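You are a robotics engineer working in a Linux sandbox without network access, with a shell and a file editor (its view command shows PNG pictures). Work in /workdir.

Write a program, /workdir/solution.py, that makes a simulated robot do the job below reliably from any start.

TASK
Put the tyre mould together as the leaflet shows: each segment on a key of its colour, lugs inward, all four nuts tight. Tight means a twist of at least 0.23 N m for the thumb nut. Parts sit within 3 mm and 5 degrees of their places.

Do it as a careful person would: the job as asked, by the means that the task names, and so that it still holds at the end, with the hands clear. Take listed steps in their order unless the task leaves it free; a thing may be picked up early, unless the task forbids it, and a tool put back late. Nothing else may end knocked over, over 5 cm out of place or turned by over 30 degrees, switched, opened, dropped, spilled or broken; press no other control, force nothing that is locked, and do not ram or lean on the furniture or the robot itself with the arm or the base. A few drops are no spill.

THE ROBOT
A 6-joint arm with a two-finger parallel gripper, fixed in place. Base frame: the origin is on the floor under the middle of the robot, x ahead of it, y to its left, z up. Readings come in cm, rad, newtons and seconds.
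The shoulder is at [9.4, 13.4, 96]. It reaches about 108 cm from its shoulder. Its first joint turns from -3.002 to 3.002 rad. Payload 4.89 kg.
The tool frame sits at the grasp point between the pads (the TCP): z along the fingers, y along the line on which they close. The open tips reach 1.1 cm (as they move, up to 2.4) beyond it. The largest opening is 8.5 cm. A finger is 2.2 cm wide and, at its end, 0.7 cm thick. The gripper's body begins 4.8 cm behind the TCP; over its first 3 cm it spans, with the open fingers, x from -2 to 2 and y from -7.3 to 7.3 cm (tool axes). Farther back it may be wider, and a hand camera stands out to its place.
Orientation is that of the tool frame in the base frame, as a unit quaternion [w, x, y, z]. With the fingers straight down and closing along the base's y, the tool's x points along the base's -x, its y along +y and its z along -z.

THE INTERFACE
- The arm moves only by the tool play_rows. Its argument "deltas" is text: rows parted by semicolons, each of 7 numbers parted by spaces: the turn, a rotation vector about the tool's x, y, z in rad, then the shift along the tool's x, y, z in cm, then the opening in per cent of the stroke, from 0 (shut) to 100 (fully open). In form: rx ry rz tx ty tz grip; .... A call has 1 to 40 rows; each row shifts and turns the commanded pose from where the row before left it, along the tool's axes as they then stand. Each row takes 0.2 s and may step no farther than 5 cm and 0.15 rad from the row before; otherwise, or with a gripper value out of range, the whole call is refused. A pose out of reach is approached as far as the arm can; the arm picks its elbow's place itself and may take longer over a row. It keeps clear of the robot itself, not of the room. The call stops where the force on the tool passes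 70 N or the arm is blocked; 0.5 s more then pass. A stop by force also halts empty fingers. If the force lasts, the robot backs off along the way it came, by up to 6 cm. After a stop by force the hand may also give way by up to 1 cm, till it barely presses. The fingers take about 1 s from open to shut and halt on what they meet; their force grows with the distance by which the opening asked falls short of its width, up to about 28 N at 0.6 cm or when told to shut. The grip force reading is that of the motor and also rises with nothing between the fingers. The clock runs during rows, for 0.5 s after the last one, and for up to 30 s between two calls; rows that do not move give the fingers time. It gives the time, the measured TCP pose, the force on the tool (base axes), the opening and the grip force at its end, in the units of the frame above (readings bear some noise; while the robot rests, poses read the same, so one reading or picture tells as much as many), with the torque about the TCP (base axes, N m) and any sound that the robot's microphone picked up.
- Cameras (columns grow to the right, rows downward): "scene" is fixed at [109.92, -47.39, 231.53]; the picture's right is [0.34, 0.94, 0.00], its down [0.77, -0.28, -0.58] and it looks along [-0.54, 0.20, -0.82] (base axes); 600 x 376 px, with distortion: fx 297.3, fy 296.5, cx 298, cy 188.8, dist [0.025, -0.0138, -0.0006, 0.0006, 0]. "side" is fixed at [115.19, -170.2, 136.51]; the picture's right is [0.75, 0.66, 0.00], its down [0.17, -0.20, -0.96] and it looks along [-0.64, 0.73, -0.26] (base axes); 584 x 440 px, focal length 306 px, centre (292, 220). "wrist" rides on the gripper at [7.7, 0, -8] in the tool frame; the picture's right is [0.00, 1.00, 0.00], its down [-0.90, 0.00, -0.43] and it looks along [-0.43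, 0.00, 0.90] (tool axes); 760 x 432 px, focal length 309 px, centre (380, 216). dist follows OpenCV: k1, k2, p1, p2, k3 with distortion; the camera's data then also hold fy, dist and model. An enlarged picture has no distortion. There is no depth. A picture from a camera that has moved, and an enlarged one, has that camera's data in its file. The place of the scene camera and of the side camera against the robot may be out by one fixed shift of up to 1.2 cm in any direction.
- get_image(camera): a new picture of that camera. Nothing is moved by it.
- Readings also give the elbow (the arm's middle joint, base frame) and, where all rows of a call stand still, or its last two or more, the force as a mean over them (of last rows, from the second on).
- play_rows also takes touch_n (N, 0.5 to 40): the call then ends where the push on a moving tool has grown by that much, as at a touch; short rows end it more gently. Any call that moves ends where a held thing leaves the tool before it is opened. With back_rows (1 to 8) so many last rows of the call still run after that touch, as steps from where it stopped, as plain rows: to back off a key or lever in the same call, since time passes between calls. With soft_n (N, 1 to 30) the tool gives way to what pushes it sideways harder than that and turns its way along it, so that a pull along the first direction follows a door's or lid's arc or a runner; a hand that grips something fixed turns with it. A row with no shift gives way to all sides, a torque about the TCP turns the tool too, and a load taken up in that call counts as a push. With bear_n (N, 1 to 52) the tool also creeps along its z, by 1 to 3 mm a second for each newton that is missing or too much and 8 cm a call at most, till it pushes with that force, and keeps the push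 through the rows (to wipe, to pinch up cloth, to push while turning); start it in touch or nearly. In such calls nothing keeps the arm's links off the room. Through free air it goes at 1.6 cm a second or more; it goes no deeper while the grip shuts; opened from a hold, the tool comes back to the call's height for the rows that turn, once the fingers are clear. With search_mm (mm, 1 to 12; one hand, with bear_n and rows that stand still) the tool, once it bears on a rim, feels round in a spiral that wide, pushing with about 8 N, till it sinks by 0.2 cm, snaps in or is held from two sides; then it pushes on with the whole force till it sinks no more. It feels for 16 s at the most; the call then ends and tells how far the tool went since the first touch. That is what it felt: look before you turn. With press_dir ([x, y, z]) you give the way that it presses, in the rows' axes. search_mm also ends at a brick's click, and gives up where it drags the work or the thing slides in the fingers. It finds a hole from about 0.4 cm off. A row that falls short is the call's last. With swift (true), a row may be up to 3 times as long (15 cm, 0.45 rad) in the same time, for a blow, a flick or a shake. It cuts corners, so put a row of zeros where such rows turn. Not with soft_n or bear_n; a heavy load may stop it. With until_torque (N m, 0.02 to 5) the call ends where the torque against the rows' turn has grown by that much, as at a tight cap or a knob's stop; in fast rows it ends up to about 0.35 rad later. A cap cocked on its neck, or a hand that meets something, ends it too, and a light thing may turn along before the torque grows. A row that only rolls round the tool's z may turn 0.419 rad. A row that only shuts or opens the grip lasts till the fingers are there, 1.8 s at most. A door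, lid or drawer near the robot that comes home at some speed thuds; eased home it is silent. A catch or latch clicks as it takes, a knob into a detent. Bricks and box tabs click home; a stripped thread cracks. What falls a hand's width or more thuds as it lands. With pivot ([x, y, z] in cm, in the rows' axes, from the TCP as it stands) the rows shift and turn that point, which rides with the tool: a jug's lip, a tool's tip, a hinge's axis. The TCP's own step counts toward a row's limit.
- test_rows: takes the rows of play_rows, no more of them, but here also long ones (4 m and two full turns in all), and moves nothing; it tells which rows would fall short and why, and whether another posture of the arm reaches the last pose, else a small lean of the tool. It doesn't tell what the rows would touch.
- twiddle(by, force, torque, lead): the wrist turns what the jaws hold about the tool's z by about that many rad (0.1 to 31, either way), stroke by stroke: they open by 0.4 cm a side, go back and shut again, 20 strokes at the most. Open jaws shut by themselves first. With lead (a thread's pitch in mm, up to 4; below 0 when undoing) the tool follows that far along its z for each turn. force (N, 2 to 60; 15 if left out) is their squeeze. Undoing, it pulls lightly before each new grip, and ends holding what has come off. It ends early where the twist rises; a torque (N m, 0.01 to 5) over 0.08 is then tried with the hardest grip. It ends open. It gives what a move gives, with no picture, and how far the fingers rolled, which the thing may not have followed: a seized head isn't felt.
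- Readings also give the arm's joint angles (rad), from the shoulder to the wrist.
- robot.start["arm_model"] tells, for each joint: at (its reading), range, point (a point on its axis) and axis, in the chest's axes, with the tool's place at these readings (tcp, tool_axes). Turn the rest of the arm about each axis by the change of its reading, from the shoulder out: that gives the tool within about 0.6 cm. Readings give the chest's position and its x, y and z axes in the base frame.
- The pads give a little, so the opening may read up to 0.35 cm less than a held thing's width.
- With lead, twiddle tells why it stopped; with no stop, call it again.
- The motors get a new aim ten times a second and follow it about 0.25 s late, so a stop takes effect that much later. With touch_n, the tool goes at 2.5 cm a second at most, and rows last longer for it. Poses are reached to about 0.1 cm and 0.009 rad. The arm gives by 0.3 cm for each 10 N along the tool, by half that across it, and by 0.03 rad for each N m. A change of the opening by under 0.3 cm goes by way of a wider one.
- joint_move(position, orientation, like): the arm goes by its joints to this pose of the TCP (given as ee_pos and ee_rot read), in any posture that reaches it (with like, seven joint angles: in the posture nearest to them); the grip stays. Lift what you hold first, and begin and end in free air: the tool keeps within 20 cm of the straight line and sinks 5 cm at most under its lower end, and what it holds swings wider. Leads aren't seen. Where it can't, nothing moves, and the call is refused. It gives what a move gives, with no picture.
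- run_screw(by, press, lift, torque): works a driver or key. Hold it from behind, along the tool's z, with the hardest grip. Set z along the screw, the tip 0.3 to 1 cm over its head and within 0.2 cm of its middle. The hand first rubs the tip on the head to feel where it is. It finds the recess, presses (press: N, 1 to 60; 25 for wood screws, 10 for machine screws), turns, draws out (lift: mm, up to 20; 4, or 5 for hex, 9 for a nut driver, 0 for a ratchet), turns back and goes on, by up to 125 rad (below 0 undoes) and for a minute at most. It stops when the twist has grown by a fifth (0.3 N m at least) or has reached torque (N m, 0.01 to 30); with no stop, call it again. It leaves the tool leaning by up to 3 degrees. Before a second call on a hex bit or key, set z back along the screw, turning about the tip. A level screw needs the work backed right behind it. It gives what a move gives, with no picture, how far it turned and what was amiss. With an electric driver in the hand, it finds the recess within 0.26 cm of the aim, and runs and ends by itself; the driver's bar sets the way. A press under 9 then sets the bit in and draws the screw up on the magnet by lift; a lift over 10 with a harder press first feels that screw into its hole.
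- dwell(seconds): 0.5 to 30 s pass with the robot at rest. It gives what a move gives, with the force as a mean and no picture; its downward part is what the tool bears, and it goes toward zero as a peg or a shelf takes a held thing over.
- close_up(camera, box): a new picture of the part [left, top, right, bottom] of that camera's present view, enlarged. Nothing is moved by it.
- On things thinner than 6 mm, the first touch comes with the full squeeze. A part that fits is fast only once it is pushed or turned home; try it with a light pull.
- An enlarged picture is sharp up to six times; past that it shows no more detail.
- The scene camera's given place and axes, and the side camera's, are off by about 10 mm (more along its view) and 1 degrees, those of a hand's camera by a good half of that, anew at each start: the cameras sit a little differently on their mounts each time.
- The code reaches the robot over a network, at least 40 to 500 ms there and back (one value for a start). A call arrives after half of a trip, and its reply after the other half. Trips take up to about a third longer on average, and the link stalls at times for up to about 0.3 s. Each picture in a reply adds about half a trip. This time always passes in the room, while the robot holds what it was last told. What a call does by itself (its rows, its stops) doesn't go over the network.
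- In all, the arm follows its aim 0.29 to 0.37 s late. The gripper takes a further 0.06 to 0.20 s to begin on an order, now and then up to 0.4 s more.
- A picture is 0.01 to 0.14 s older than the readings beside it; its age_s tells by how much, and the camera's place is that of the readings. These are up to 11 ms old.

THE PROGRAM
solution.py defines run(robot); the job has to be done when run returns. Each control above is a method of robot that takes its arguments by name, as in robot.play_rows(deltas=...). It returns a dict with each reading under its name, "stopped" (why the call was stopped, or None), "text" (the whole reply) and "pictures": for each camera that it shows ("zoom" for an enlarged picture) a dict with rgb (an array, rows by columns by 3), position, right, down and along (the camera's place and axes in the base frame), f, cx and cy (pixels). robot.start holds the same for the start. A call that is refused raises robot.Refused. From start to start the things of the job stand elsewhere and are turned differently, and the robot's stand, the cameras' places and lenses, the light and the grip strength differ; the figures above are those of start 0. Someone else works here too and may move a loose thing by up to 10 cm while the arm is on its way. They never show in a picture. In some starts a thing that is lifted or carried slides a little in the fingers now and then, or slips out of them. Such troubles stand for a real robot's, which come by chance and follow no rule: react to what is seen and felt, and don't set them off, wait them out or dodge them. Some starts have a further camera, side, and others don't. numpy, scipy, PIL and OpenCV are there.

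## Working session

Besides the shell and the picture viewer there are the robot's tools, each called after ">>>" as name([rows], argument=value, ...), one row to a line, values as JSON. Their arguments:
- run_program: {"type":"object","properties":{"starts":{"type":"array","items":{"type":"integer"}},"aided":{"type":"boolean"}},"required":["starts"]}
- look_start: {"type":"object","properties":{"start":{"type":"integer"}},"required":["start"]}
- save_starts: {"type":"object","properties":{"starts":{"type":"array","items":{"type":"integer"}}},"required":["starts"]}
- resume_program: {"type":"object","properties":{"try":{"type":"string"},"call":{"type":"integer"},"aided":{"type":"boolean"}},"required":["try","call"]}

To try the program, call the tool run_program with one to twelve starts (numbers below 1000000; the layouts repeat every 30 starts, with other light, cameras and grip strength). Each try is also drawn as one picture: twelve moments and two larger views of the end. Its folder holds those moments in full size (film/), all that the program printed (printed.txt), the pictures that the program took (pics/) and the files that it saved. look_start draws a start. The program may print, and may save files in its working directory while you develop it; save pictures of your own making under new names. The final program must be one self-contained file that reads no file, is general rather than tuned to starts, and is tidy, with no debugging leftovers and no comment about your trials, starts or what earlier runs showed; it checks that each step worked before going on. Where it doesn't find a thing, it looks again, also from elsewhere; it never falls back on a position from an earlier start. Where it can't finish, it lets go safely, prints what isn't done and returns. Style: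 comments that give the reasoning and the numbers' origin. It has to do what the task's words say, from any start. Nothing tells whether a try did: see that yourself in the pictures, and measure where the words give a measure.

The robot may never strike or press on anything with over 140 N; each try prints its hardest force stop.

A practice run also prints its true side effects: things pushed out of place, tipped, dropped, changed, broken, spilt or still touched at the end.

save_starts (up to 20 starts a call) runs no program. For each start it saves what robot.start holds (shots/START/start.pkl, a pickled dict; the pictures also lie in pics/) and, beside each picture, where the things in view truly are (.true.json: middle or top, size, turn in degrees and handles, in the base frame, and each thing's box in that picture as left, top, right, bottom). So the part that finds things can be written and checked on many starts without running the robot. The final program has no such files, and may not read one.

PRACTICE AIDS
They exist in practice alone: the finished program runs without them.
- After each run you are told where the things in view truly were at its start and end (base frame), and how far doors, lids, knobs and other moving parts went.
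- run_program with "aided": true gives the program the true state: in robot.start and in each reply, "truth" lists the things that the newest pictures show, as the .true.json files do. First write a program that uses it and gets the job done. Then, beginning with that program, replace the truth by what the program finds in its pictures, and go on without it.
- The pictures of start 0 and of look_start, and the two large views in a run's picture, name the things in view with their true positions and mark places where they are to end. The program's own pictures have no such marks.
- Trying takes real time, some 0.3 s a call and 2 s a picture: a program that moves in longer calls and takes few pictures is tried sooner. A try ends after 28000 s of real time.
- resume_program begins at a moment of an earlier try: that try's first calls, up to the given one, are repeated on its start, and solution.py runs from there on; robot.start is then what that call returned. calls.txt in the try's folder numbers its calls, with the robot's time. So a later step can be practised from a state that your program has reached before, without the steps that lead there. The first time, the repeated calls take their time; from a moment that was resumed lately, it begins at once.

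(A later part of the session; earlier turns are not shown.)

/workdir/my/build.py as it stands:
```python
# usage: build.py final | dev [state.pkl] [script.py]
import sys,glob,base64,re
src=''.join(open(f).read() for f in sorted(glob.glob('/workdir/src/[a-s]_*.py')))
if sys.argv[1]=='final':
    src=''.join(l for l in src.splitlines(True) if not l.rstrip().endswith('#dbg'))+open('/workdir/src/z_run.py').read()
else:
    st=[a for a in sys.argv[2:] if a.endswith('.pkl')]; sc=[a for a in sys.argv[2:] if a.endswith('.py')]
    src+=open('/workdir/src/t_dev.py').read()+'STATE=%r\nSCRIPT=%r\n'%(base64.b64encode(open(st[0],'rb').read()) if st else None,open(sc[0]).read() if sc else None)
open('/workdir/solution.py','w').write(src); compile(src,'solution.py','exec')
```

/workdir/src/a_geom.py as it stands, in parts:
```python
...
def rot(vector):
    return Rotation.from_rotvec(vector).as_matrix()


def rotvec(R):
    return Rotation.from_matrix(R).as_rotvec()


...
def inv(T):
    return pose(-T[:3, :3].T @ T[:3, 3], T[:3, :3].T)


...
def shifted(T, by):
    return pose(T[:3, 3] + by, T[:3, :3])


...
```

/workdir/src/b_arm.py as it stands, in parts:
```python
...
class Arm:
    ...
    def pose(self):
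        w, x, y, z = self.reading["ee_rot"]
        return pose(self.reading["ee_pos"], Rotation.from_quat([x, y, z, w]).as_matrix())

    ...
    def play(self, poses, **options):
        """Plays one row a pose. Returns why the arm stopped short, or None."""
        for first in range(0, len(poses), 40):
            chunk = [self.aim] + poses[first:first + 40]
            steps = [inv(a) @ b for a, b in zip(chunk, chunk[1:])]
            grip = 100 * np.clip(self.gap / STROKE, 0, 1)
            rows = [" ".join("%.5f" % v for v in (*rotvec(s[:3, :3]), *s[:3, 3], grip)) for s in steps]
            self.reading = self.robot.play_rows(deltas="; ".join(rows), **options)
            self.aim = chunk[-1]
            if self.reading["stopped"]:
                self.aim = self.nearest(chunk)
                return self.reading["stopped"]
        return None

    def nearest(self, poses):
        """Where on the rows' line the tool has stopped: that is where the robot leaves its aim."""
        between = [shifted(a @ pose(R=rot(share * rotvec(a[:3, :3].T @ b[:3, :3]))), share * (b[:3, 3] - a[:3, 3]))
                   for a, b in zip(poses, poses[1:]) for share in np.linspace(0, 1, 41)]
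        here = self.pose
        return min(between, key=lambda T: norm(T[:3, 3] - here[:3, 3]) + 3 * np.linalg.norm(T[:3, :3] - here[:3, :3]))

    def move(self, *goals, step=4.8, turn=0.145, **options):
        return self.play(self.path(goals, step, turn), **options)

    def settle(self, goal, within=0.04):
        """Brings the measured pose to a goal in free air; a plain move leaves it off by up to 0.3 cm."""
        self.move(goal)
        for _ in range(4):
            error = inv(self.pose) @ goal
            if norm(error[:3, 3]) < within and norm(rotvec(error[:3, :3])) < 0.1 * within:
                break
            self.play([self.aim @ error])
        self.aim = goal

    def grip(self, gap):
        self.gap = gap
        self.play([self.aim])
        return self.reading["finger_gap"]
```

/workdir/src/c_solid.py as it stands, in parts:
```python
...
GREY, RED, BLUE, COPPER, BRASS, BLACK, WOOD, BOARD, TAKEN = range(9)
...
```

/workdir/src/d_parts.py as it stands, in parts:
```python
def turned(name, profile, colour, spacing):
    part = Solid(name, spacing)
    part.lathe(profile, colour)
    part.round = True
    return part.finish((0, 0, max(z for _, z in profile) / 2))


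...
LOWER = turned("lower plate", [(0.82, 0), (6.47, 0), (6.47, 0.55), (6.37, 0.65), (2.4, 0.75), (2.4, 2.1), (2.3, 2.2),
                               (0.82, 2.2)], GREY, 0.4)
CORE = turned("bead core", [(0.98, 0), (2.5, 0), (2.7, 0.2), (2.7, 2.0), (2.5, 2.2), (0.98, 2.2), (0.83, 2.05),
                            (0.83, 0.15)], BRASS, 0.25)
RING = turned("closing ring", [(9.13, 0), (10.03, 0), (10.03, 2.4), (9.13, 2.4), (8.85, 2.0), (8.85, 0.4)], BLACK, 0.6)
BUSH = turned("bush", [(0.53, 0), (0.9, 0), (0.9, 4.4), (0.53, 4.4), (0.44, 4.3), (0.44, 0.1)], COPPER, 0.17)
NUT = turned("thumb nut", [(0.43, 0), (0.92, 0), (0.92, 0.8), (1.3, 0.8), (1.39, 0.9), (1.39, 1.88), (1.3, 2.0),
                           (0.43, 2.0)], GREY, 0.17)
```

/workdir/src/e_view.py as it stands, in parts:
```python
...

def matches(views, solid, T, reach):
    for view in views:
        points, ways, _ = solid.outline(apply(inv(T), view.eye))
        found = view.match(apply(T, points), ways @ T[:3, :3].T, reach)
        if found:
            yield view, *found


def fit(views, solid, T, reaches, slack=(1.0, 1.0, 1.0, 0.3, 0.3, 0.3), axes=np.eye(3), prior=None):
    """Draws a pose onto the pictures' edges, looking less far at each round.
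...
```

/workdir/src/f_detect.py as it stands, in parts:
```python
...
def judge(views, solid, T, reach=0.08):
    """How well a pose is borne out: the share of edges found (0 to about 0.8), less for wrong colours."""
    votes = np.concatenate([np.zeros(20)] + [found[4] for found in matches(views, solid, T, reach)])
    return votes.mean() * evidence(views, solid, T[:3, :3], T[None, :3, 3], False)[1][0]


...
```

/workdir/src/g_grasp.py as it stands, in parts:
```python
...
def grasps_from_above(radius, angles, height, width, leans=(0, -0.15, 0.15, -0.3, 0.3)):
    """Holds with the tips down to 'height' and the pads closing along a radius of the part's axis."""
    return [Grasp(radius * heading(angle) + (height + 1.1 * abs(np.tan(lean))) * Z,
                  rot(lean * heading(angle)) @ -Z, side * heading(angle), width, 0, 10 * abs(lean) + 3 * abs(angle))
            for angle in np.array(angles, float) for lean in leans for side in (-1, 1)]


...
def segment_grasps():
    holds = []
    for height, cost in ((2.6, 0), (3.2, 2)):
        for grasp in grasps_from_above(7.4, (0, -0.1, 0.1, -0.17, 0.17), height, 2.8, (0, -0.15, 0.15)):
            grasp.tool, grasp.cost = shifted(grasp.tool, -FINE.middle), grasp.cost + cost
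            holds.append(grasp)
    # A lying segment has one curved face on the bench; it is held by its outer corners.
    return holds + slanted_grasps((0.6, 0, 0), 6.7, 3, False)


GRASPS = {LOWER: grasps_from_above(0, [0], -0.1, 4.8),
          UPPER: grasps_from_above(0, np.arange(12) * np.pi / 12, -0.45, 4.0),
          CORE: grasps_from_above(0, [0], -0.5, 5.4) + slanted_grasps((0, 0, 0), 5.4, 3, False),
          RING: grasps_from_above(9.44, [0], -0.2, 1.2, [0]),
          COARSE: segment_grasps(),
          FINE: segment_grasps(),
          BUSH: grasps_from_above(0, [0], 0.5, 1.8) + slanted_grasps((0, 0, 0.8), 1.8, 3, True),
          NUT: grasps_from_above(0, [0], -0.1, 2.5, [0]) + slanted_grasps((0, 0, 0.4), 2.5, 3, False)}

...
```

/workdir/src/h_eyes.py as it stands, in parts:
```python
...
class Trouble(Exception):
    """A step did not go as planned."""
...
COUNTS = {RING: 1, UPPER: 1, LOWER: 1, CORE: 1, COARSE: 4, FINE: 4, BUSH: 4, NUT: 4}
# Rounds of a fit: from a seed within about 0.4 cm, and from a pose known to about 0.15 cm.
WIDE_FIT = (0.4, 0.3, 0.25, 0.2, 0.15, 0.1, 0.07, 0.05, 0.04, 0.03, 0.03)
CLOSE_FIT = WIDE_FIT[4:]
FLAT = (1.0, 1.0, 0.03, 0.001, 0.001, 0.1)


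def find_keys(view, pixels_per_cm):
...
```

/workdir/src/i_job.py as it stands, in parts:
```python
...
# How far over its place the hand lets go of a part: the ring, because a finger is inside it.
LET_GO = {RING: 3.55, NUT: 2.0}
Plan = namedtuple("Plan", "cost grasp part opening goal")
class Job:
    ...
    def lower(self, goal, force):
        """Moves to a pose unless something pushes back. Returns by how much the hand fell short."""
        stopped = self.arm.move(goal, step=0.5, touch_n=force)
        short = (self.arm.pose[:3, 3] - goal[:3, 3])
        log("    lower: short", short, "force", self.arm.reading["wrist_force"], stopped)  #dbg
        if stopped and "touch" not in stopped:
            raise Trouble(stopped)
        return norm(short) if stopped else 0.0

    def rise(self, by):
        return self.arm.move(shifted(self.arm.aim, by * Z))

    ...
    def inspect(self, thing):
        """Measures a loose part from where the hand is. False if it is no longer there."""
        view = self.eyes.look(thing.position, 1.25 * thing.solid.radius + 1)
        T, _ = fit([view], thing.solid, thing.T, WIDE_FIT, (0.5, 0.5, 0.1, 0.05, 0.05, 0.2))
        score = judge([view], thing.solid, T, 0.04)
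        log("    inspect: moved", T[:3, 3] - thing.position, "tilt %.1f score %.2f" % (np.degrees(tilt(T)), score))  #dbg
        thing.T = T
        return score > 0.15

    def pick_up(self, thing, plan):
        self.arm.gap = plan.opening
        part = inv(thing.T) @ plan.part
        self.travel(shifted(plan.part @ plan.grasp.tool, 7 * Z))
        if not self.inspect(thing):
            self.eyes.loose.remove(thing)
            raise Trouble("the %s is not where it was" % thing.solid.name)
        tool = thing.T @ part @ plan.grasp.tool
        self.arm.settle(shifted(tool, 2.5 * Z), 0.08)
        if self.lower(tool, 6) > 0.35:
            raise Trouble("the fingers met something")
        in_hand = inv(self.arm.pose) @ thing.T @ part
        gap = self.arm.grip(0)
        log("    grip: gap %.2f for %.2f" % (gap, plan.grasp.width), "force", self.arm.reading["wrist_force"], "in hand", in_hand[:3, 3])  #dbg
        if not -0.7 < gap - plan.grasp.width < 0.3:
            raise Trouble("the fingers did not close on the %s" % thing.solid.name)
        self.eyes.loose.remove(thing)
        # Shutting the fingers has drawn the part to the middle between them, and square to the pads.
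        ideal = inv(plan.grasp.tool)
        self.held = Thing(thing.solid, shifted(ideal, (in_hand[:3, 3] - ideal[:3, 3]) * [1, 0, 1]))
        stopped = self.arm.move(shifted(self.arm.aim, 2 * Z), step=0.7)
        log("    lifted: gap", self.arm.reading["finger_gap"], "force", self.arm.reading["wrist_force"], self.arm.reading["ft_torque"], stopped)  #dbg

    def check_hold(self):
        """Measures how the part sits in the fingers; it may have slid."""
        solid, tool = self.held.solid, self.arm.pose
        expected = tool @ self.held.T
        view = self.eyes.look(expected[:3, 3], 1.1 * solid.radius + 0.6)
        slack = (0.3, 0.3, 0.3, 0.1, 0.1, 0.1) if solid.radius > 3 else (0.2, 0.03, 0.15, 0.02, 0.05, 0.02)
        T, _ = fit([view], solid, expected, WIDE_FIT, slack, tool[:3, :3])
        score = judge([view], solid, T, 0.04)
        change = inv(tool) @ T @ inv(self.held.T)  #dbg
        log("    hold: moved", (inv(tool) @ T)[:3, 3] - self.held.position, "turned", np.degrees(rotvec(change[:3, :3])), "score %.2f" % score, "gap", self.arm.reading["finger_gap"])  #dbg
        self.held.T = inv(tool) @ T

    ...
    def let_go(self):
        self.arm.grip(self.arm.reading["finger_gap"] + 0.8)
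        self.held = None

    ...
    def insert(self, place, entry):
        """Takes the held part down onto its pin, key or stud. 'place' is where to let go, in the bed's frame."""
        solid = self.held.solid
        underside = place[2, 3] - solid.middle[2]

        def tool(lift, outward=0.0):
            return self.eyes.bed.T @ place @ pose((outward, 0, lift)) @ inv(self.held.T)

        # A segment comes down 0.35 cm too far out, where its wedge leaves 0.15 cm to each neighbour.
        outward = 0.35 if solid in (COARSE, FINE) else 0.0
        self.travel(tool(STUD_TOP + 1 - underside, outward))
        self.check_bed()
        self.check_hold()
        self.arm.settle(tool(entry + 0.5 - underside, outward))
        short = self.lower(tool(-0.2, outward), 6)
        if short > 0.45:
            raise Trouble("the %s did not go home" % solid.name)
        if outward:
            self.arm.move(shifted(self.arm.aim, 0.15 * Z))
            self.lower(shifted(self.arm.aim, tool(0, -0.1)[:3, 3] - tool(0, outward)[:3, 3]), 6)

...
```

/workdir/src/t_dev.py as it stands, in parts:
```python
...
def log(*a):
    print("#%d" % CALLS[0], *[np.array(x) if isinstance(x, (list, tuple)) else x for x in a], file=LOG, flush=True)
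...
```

View /workdir/my/a.png

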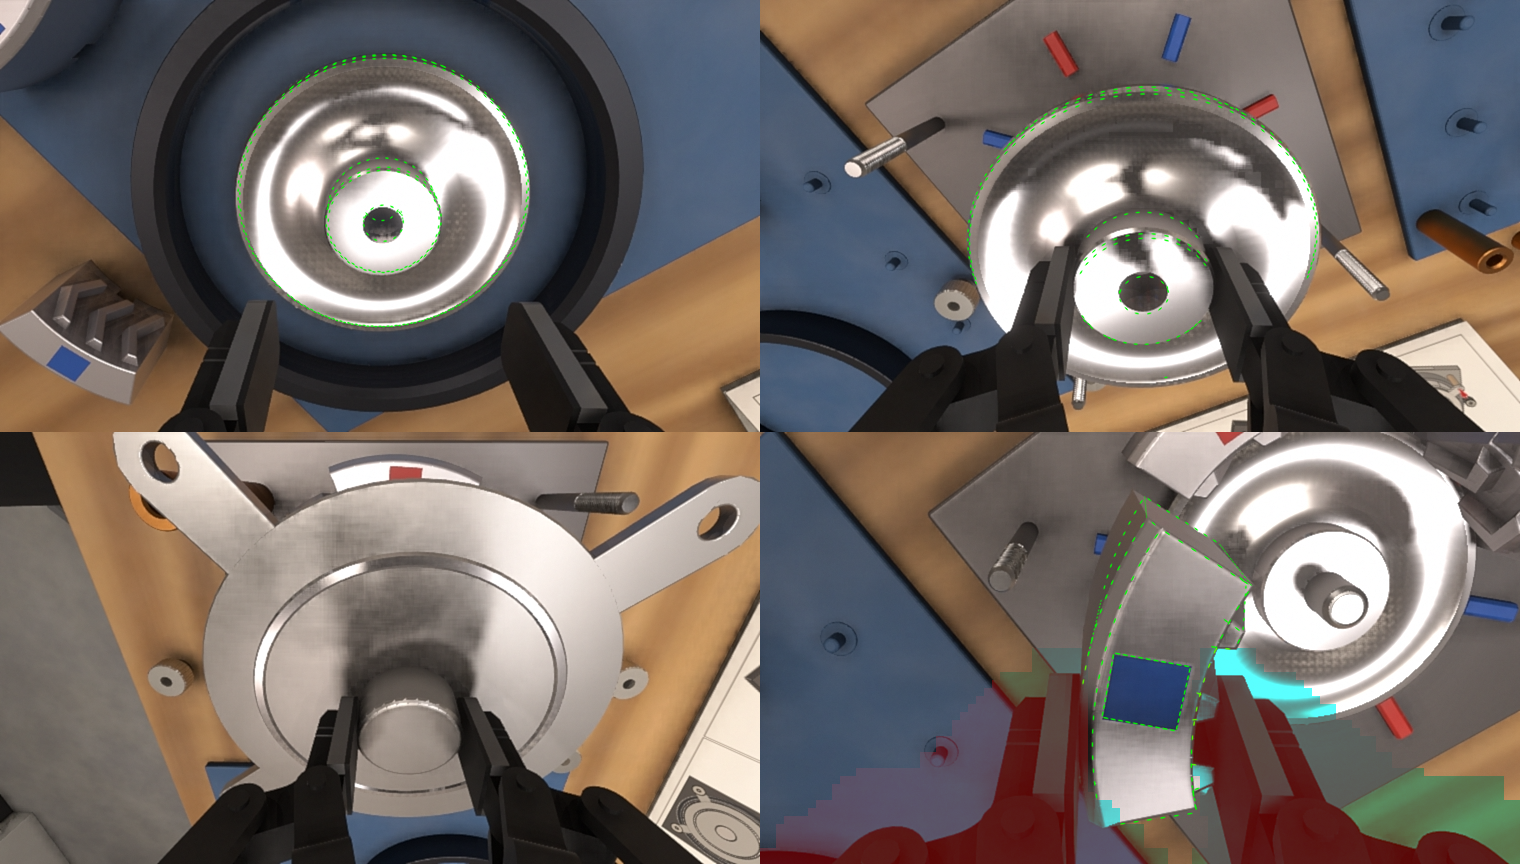

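```bash
cd /workdir; python3 - <<'E'
s=open('src/d_parts.py').read()
a=s.index('LOWER = '); b=s.index('CORE = ')
s=s[:a]+'''LOWER = turned("lower plate", [(0.8, 0), (6.47, 0), (6.4, 0.65), (2.42, 0.75), (2.33, 2.2), (0.8, 2.2)], GREY, 0.3)
'''+s[b:]
open('src/d_parts.py','w').write(s)

s=open('src/b_arm.py').read()
s=s.replace('''                self.aim = self.nearest(chunk)
''','''                self.aim = self.pose if "measured" in self.reading["stopped"] else self.nearest(chunk)
''')
a=s.index('    def settle'); b=s.index('    def grip')
s=s[:a]+'''    def settle(self, goal):
        """Comes down on a pose in free air, in short steps that each tell how far the aim has drifted.

        The joints stick and slip by about 0.07 cm, so only a share of each miss is believed."""
        for above, share in ((0.9, 0.4), (0.6, 0.5), (0.3, 0.35), (0.0, 0.25)):
            stopped = self.move(shifted(goal, above * Z))
            if stopped:
                return stopped
            miss = inv(self.aim) @ self.pose
            self.aim = self.aim @ pose(share * miss[:3, 3], rot(0.05 * rotvec(miss[:3, :3])))
        return None

'''+s[b:]
open('src/b_arm.py','w').write(s)

s=open('src/e_view.py').read()
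s+='''

def measure(views, solid, T, tight, loose, axes=np.eye(3)):
    """Fits a pose near to what is expected, unless a freer fit shows clearly more of the part's edges."""
    best, score = fit(views, solid, T, WIDE_FIT, tight, axes)
    starts = [T] + [shifted(T, side * slack * axis) for slack, axis in zip(loose, axes.T) for side in (-1, 1) if score < 0.4]
    free, free_score = max((fit(views, solid, start, WIDE_FIT, loose, axes) for start in starts), key=lambda pair: pair[1])
    return (free, free_score) if free_score > score + 0.04 else (best, score)
'''
s=s.replace('''def matches(''','''# Rounds of a fit: from a seed within about 0.4 cm, and from a pose known to about 0.15 cm.
WIDE_FIT = (0.4, 0.3, 0.25, 0.2, 0.15, 0.1, 0.07, 0.05, 0.04, 0.03, 0.03)
CLOSE_FIT = WIDE_FIT[4:]


def matches(''')
open('src/e_view.py','w').write(s)
s=open('src/h_eyes.py').read()
a=s.index('# Rounds of a fit'); b=s.index('FLAT =')
s=s[:a]+s[b:]
open('src/h_eyes.py','w').write(s)

s=open('src/g_grasp.py').read()
s=s.replace('''((2.6, 0), (3.2, 2))''','''((2.1, 0), (2.5, 1.5), (2.9, 5))''').replace('''grasps_from_above(7.4, (0, -0.1, 0.1, -0.17, 0.17), height, 2.8, (0, -0.15, 0.15))''','''grasps_from_above(7.35, (0, -0.1, 0.1, -0.17, 0.17), height, 2.9)''')
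s=s.replace('10 * abs(lean) + 3','6 * abs(lean) + 3').replace('-0.1, 2.5, [0])','-0.1, 2.8, [0])').replace('(0, 0, 0.4), 2.5,','(0, 0, 0.4), 2.8,')
open('src/g_grasp.py','w').write(s)

s=open('src/i_job.py').read()
s=s.replace('''"touch" not in stopped''','''"as was asked" not in stopped''').replace('''self.arm.reading["wrist_force"], stopped)  #dbg
        if stopped and''','''self.arm.reading["wrist_force"], (stopped or "")[:45])  #dbg
        if stopped and''')
s=s.replace('''        T, _ = fit([view], thing.solid, thing.T, WIDE_FIT, (0.5, 0.5, 0.1, 0.05, 0.05, 0.2))
        score = judge([view], thing.solid, T, 0.04)
''','''        T, score = measure([view], thing.solid, thing.T, (0.5, 0.5, 0.05, 0.005, 0.005, 0.2), (0.7, 0.7, 0.3, 0.15, 0.15, 0.3))
''').replace('return score > 0.15','return score > 0.3')
s=s.replace('self.arm.settle(shifted(tool, 2.5 * Z), 0.08)','self.arm.settle(shifted(tool, 2.5 * Z))')
s=s.replace('''        slack = (0.3, 0.3, 0.3, 0.1, 0.1, 0.1) if solid.radius > 3 else (0.2, 0.03, 0.15, 0.02, 0.05, 0.02)
        T, _ = fit([view], solid, expected, WIDE_FIT, slack, tool[:3, :3])
        score = judge([view], solid, T, 0.04)
''','''        turn = 0.005 if solid in (LOWER, CORE, BUSH, NUT) else 0.05
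        T, score = measure([view], solid, expected, (0.15, 0.1, 0.05, turn, turn, turn), (0.5, 0.2, 0.5, 0.1, 0.2, 0.1), tool[:3, :3])
''')
s=s.replace('''        short = self.lower(tool(-0.2, outward), 6)
''','''        short = self.lower(tool(-0.2, outward), 8)
''')
s=s.replace("LET_GO = {RING: 3.55, NUT: 2.0}","LET_GO = {RING: 3.55, NUT: 0.8}")
s=s.replace("self.arm.settle(tool(entry + 0.5 - underside, outward))","self.arm.settle(tool(entry + 0.4 - underside, outward))")
open('src/i_job.py','w').write(s)
E
cat > my/s_ring.py <<'E'
a=job.arm; e=job.eyes
ring=[t for t in e.loose if t.solid is RING][0]
def st(tag,stop=None):
    log(tag,'gap',a.reading['finger_gap'],'F',a.reading['wrist_force'],'T',a.reading['ft_torque'],'gf',a.reading['gripper_force'],stop)
    if stop: raise Trouble(stop)
for depth in (-0.2,-0.9):
    GRASPS[RING]=grasps_from_above(9.44,[0],depth,1.2,[0])
    plan=job.plan(ring,[ring.T],True)
    job.pick_up(ring,plan); home=shifted(a.aim,-2*Z); job.check_hold()
    try:
        a.reading=robot.dwell(seconds=3); st('dwell'); job.check_hold()
        st('up',a.move(shifted(a.aim,3*Z),step=0.8)); job.check_hold()
        for step in (0.8,1.6,3.0):
            for d in (Y,-Y): st('side %s'%step,a.move(shifted(a.aim,8*d),step=step))
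            job.check_hold()
        for turn in (0.05,0.14):
            for d in (1,-1): st('turn %s'%turn,a.move(a.aim@pose(R=rot(d*0.4*Z)),turn=turn))
            job.check_hold()
        job.lower(home,6)
    except Trouble: pass
    ring.T=a.pose@job.held.T; ring.T=pose(ring.position*[1,1,0]+[0,0,76.05]); job.let_go(); job.rise(7); e.loose.append(ring)
E
python3 my/build.py dev runs/010_start0/state26.pkl my/s_ring.py
```

```text
(no output)
```

>>> resume_program(try="010_start0", call=26)

```text
start 0: the program ran to its end; ended at 23 s after 0 calls; force stops 0; side effects: none; picture: runs/012_start0/film.png
truly, at the start (base frame, cm): keyed bed middle [60.1, 38.9, 78.4], turned -45.0 degrees; lower sidewall plate middle [88.4, 18.7, 75.9], turned -45.0 degrees; bead core middle [49.9, 63.1, 75.9], turned 132.0 degrees; closing ring middle [88.4, 18.7, 76.0], turned -45.0 degrees; upper sidewall plate middle [41.0, 74.9, 76.6], turned 42.0 degrees; coarse tread segment middle [18.2, 70.1, 76.2], turned 3.0 degrees; fine tread segment middle [68.8, 12.5, 77.0], turned 74.0 degrees; coarse tread segment middle [41.2, 51.0, 77.0], turned -27.0 degrees; fine tread segment middle [82.6, 4.9, 77.0], turned -45.0 degrees; coarse tread segment middle [21.6, 50.7, 76.7], turned -174.0 degrees; fine tread segment middle [81.6, -6.0, 76.7], turned 139.0 degrees; coarse tread segment middle [29.8, 43.4, 76.8], turned -136.0 degrees; fine tread segment middle [96.2, 6.3, 76.2], turned -123.0 degrees; distance bush middle [58.5, 59.0, 77.0], turned -98.0 degrees; distance bush middle [58.1, 67.2, 76.2], turned 114.0 degrees; distance bush middle [28.5, 64.7, 77.0], turned -7.0 degrees
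truly, at the end (base frame, cm): keyed bed middle [60.1, 38.9, 78.4], turned -45.0 degrees; lower sidewall plate middle [88.4, 18.7, 75.9], turned -45.0 degrees; bead core middle [49.9, 63.1, 75.9], turned 132.0 degrees; closing ring middle [88.4, 18.7, 76.0], turned -45.0 degrees; upper sidewall plate middle [41.0, 74.9, 76.6], turned 42.0 degrees; coarse tread segment middle [18.2, 70.1, 76.2], turned 3.0 degrees; fine tread segment middle [68.8, 12.5, 77.0], turned 74.0 degrees; coarse tread segment middle [41.2, 51.0, 77.0], turned -27.0 degrees; fine tread segment middle [82.6, 4.9, 77.0], turned -45.0 degrees; coarse tread segment middle [21.6, 50.7, 76.7], turned -174.0 degrees; fine tread segment middle [81.6, -6.0, 76.7], turned 139.0 degrees; coarse tread segment middle [29.8, 43.4, 76.8], turned -136.0 degrees; fine tread segment middle [96.2, 6.3, 76.2], turned -123.0 degrees; distance bush middle [58.5, 59.0, 77.0], turned -98.0 degrees; distance bush middle [58.1, 67.2, 76.2], turned 114.0 degrees; thumb nut middle [78.5, 40.9, 75.0], turned -146.0 degrees
Traceback (most recent call last):
  File "solution.py", line 1324, in run
    exec(SCRIPT, dict(globals(), job=job, robot=robot)) if SCRIPT else job.run()
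    ~~~~^^^^^^^^^^^^^^^^^^^^^^^^^^^^^^^^^^^^^^^^^^^^^^^
  File "<string>", line 9, in <module>
  File "solution.py", line 1153, in pick_up
    part = inv(thing.T) @ plan.part
           ~~~~~~~~~~~~~^~~~~~~~~~~
ValueError: matmul: Input operand 1 does not have enough dimensions (has 0, gufunc core with signature (n?,k),(k,m?)->(n?,m?) requires 1)

real 0 cpu 3 robot 23
```

```bash
cd /workdir; ls runs | tail -2; cat runs/012*/log.txt | cut -c1-180
```

```text
011_start0
012_start0
```

```bash
cd /workdir; ls; ls src my runs; wc -l src/*; cat my/build.py; cat my/s_ring.py; cat src/t_dev.py
```

```text
my
pics
runs
shots
solution.py
src
start0
my:
a.png
b.png
build.py
c.png
cal.pkl
cal0.py
cal1.py
det0.png
det28.png
det29.png
dev.py
ext.py
lib0.py
m.py
meas.py
meas2.py
mont.py
rect.py
s_ring.py
s_track.py
t1.py
t10.py
t11.py
t12.py
t2.py
t3.py
t4.py
t5.py
t6.py
t7.py
t8.py
t9.py
up.pkl
wr0.png
wr1.png
wr2.png

runs:
002_start1
004_start0
005_start0
006_start0
007_start1
008_start0
008_start29
009_start0
009_start11
009_start17
009_start21
009_start28
009_start29
009_start3
009_start6
010_start0
010_start1
011_start0
012_start0

src:
a_geom.py
b_arm.py
c_solid.py
d_parts.py
e_view.py
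f_detect.py
g_grasp.py
h_eyes.py
i_job.py
t_collect.py
t_dev.py
   83 src/a_geom.py
  102 src/b_arm.py
  145 src/c_solid.py
   65 src/d_parts.py
  194 src/e_view.py
  156 src/f_detect.py
  108 src/g_grasp.py
  197 src/h_eyes.py
  234 src/i_job.py
   36 src/t_collect.py
   43 src/t_dev.py
 1363 total
# usage: build.py final | dev [state.pkl] [script.py]
import sys,glob,base64,re
src=''.join(open(f).read() for f in sorted(glob.glob('/workdir/src/[a-s]_*.py')))
if sys.argv[1]=='final':
    src=''.join(l for l in src.splitlines(True) if not l.rstrip().endswith('#dbg'))+open('/workdir/src/z_run.py').read()
else:
    st=[a for a in sys.argv[2:] if a.endswith('.pkl')]; sc=[a for a in sys.argv[2:] if a.endswith('.py')]
    src+=open('/workdir/src/t_dev.py').read()+'STATE=%r\nSCRIPT=%r\n'%(base64.b64encode(open(st[0],'rb').read()) if st else None,open(sc[0]).read() if sc else None)
open('/workdir/solution.py','w').write(src); compile(src,'solution.py','exec')
a=job.arm; e=job.eyes
ring=[t for t in e.loose if t.solid is RING][0]
def st(tag,stop=None):
    log(tag,'gap',a.reading['finger_gap'],'F',a.reading['wrist_force'],'T',a.reading['ft_torque'],'gf',a.reading['gripper_force'],stop)
    if stop: raise Trouble(stop)
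for depth in (-0.2,-0.9):
    GRASPS[RING]=grasps_from_above(9.44,[0],depth,1.2,[0])
    plan=job.plan(ring,[ring.T],True)
    job.pick_up(ring,plan); home=shifted(a.aim,-2*Z); job.check_hold()
    try:
        a.reading=robot.dwell(seconds=3); st('dwell'); job.check_hold()
        st('up',a.move(shifted(a.aim,3*Z),step=0.8)); job.check_hold()
        for step in (0.8,1.6,3.0):
            for d in (Y,-Y): st('side %s'%step,a.move(shifted(a.aim,8*d),step=step))
            job.check_hold()
        for turn in (0.05,0.14):
            for d in (1,-1): st('turn %s'%turn,a.move(a.aim@pose(R=rot(d*0.4*Z)),turn=turn))
            job.check_hold()
        job.lower(home,6)
    except Trouble: pass
    ring.T=a.pose@job.held.T; ring.T=pose(ring.position*[1,1,0]+[0,0,76.05]); job.let_go(); job.rise(7); e.loose.append(ring)


import pickle, time, base64, zlib, sys, traceback
np.set_printoptions(suppress=True, linewidth=200, precision=2)
SOLIDS = {s.name: s for s in (BED, *COUNTS)}
CALLS = [0]; LOG = open('log.txt', 'a')
def log(*a):
    print("#%d" % CALLS[0], *[np.array(x) if isinstance(x, (list, tuple)) else x for x in a], file=LOG, flush=True)
class Counting:
    def __init__(self, r): self.r = r; self.start = r.start; self.Refused = r.Refused
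    def __getattr__(self, name):
        def call(**k):
            CALLS[0] += 1
            out = getattr(self.r, name)(**k)
            if "sound" in out and out["sound"]: log("    SOUND", out["sound"])
            return out
        return call
def checkpoint(job):
    e = job.eyes
    pickle.dump(dict(calls=CALLS[0], mount=e.mount, grey=e.grey, bed=e.bed.T, frame=e.frame, free=np.packbits(e.free), centre=e.ground.centre,
                     heights=zlib.compress(e.ground.heights.tobytes()), aim=job.arm.aim, gap=job.arm.gap, base=job.arm.base,
                     reading={k: v for k, v in job.arm.reading.items() if k not in ("pictures", "truth")},
                     loose=[(t.solid.name, t.T, t.score) for t in e.loose], fitted=[(s.name, T) for s, T in e.fitted]),
                open("state%d.pkl" % CALLS[0], "wb"))
def restore(robot, s):
    robot.start = dict(robot.start, **s["reading"]); robot.start["arm_model"] = {"point": [np.zeros(3)]}; robot.start["chest position"] = s["base"]
    job = Job(robot); e = job.eyes; CALLS[0] = s["calls"]
    e.mount, e.grey, e.bed, e.frame = s["mount"], s["grey"], Thing(BED, s["bed"]), s["frame"]
    across, along = np.mgrid[-36:39:CELL, -69:72:CELL]
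    e.cells = apply(e.frame, np.dstack([across, along, 0 * along]))
    e.free = np.unpackbits(s["free"])[:across.size].reshape(across.shape) > 0
    e.ground = Relief(s["centre"], np.frombuffer(zlib.decompress(s["heights"]), np.float32).reshape(Relief.SIZE, -1).copy())
    e.loose = [Thing(SOLIDS[n], T, sc) for n, T, sc in s["loose"]]; e.fitted = [(SOLIDS[n], T) for n, T in s["fitted"]]
    job.arm.aim, job.arm.gap = s["aim"], s["gap"]
    return job
def run(robot):
    t0 = time.time(); robot = Counting(robot)
    job = restore(robot, pickle.loads(base64.b64decode(STATE))) if STATE else Job(robot)
    try:
        exec(SCRIPT, dict(globals(), job=job, robot=robot)) if SCRIPT else job.run()
    except Exception:
        print(traceback.format_exc())
    print("real %.0f cpu %.0f robot %.0f" % (time.time() - t0, time.process_time(), job.arm.reading["t"]))
```

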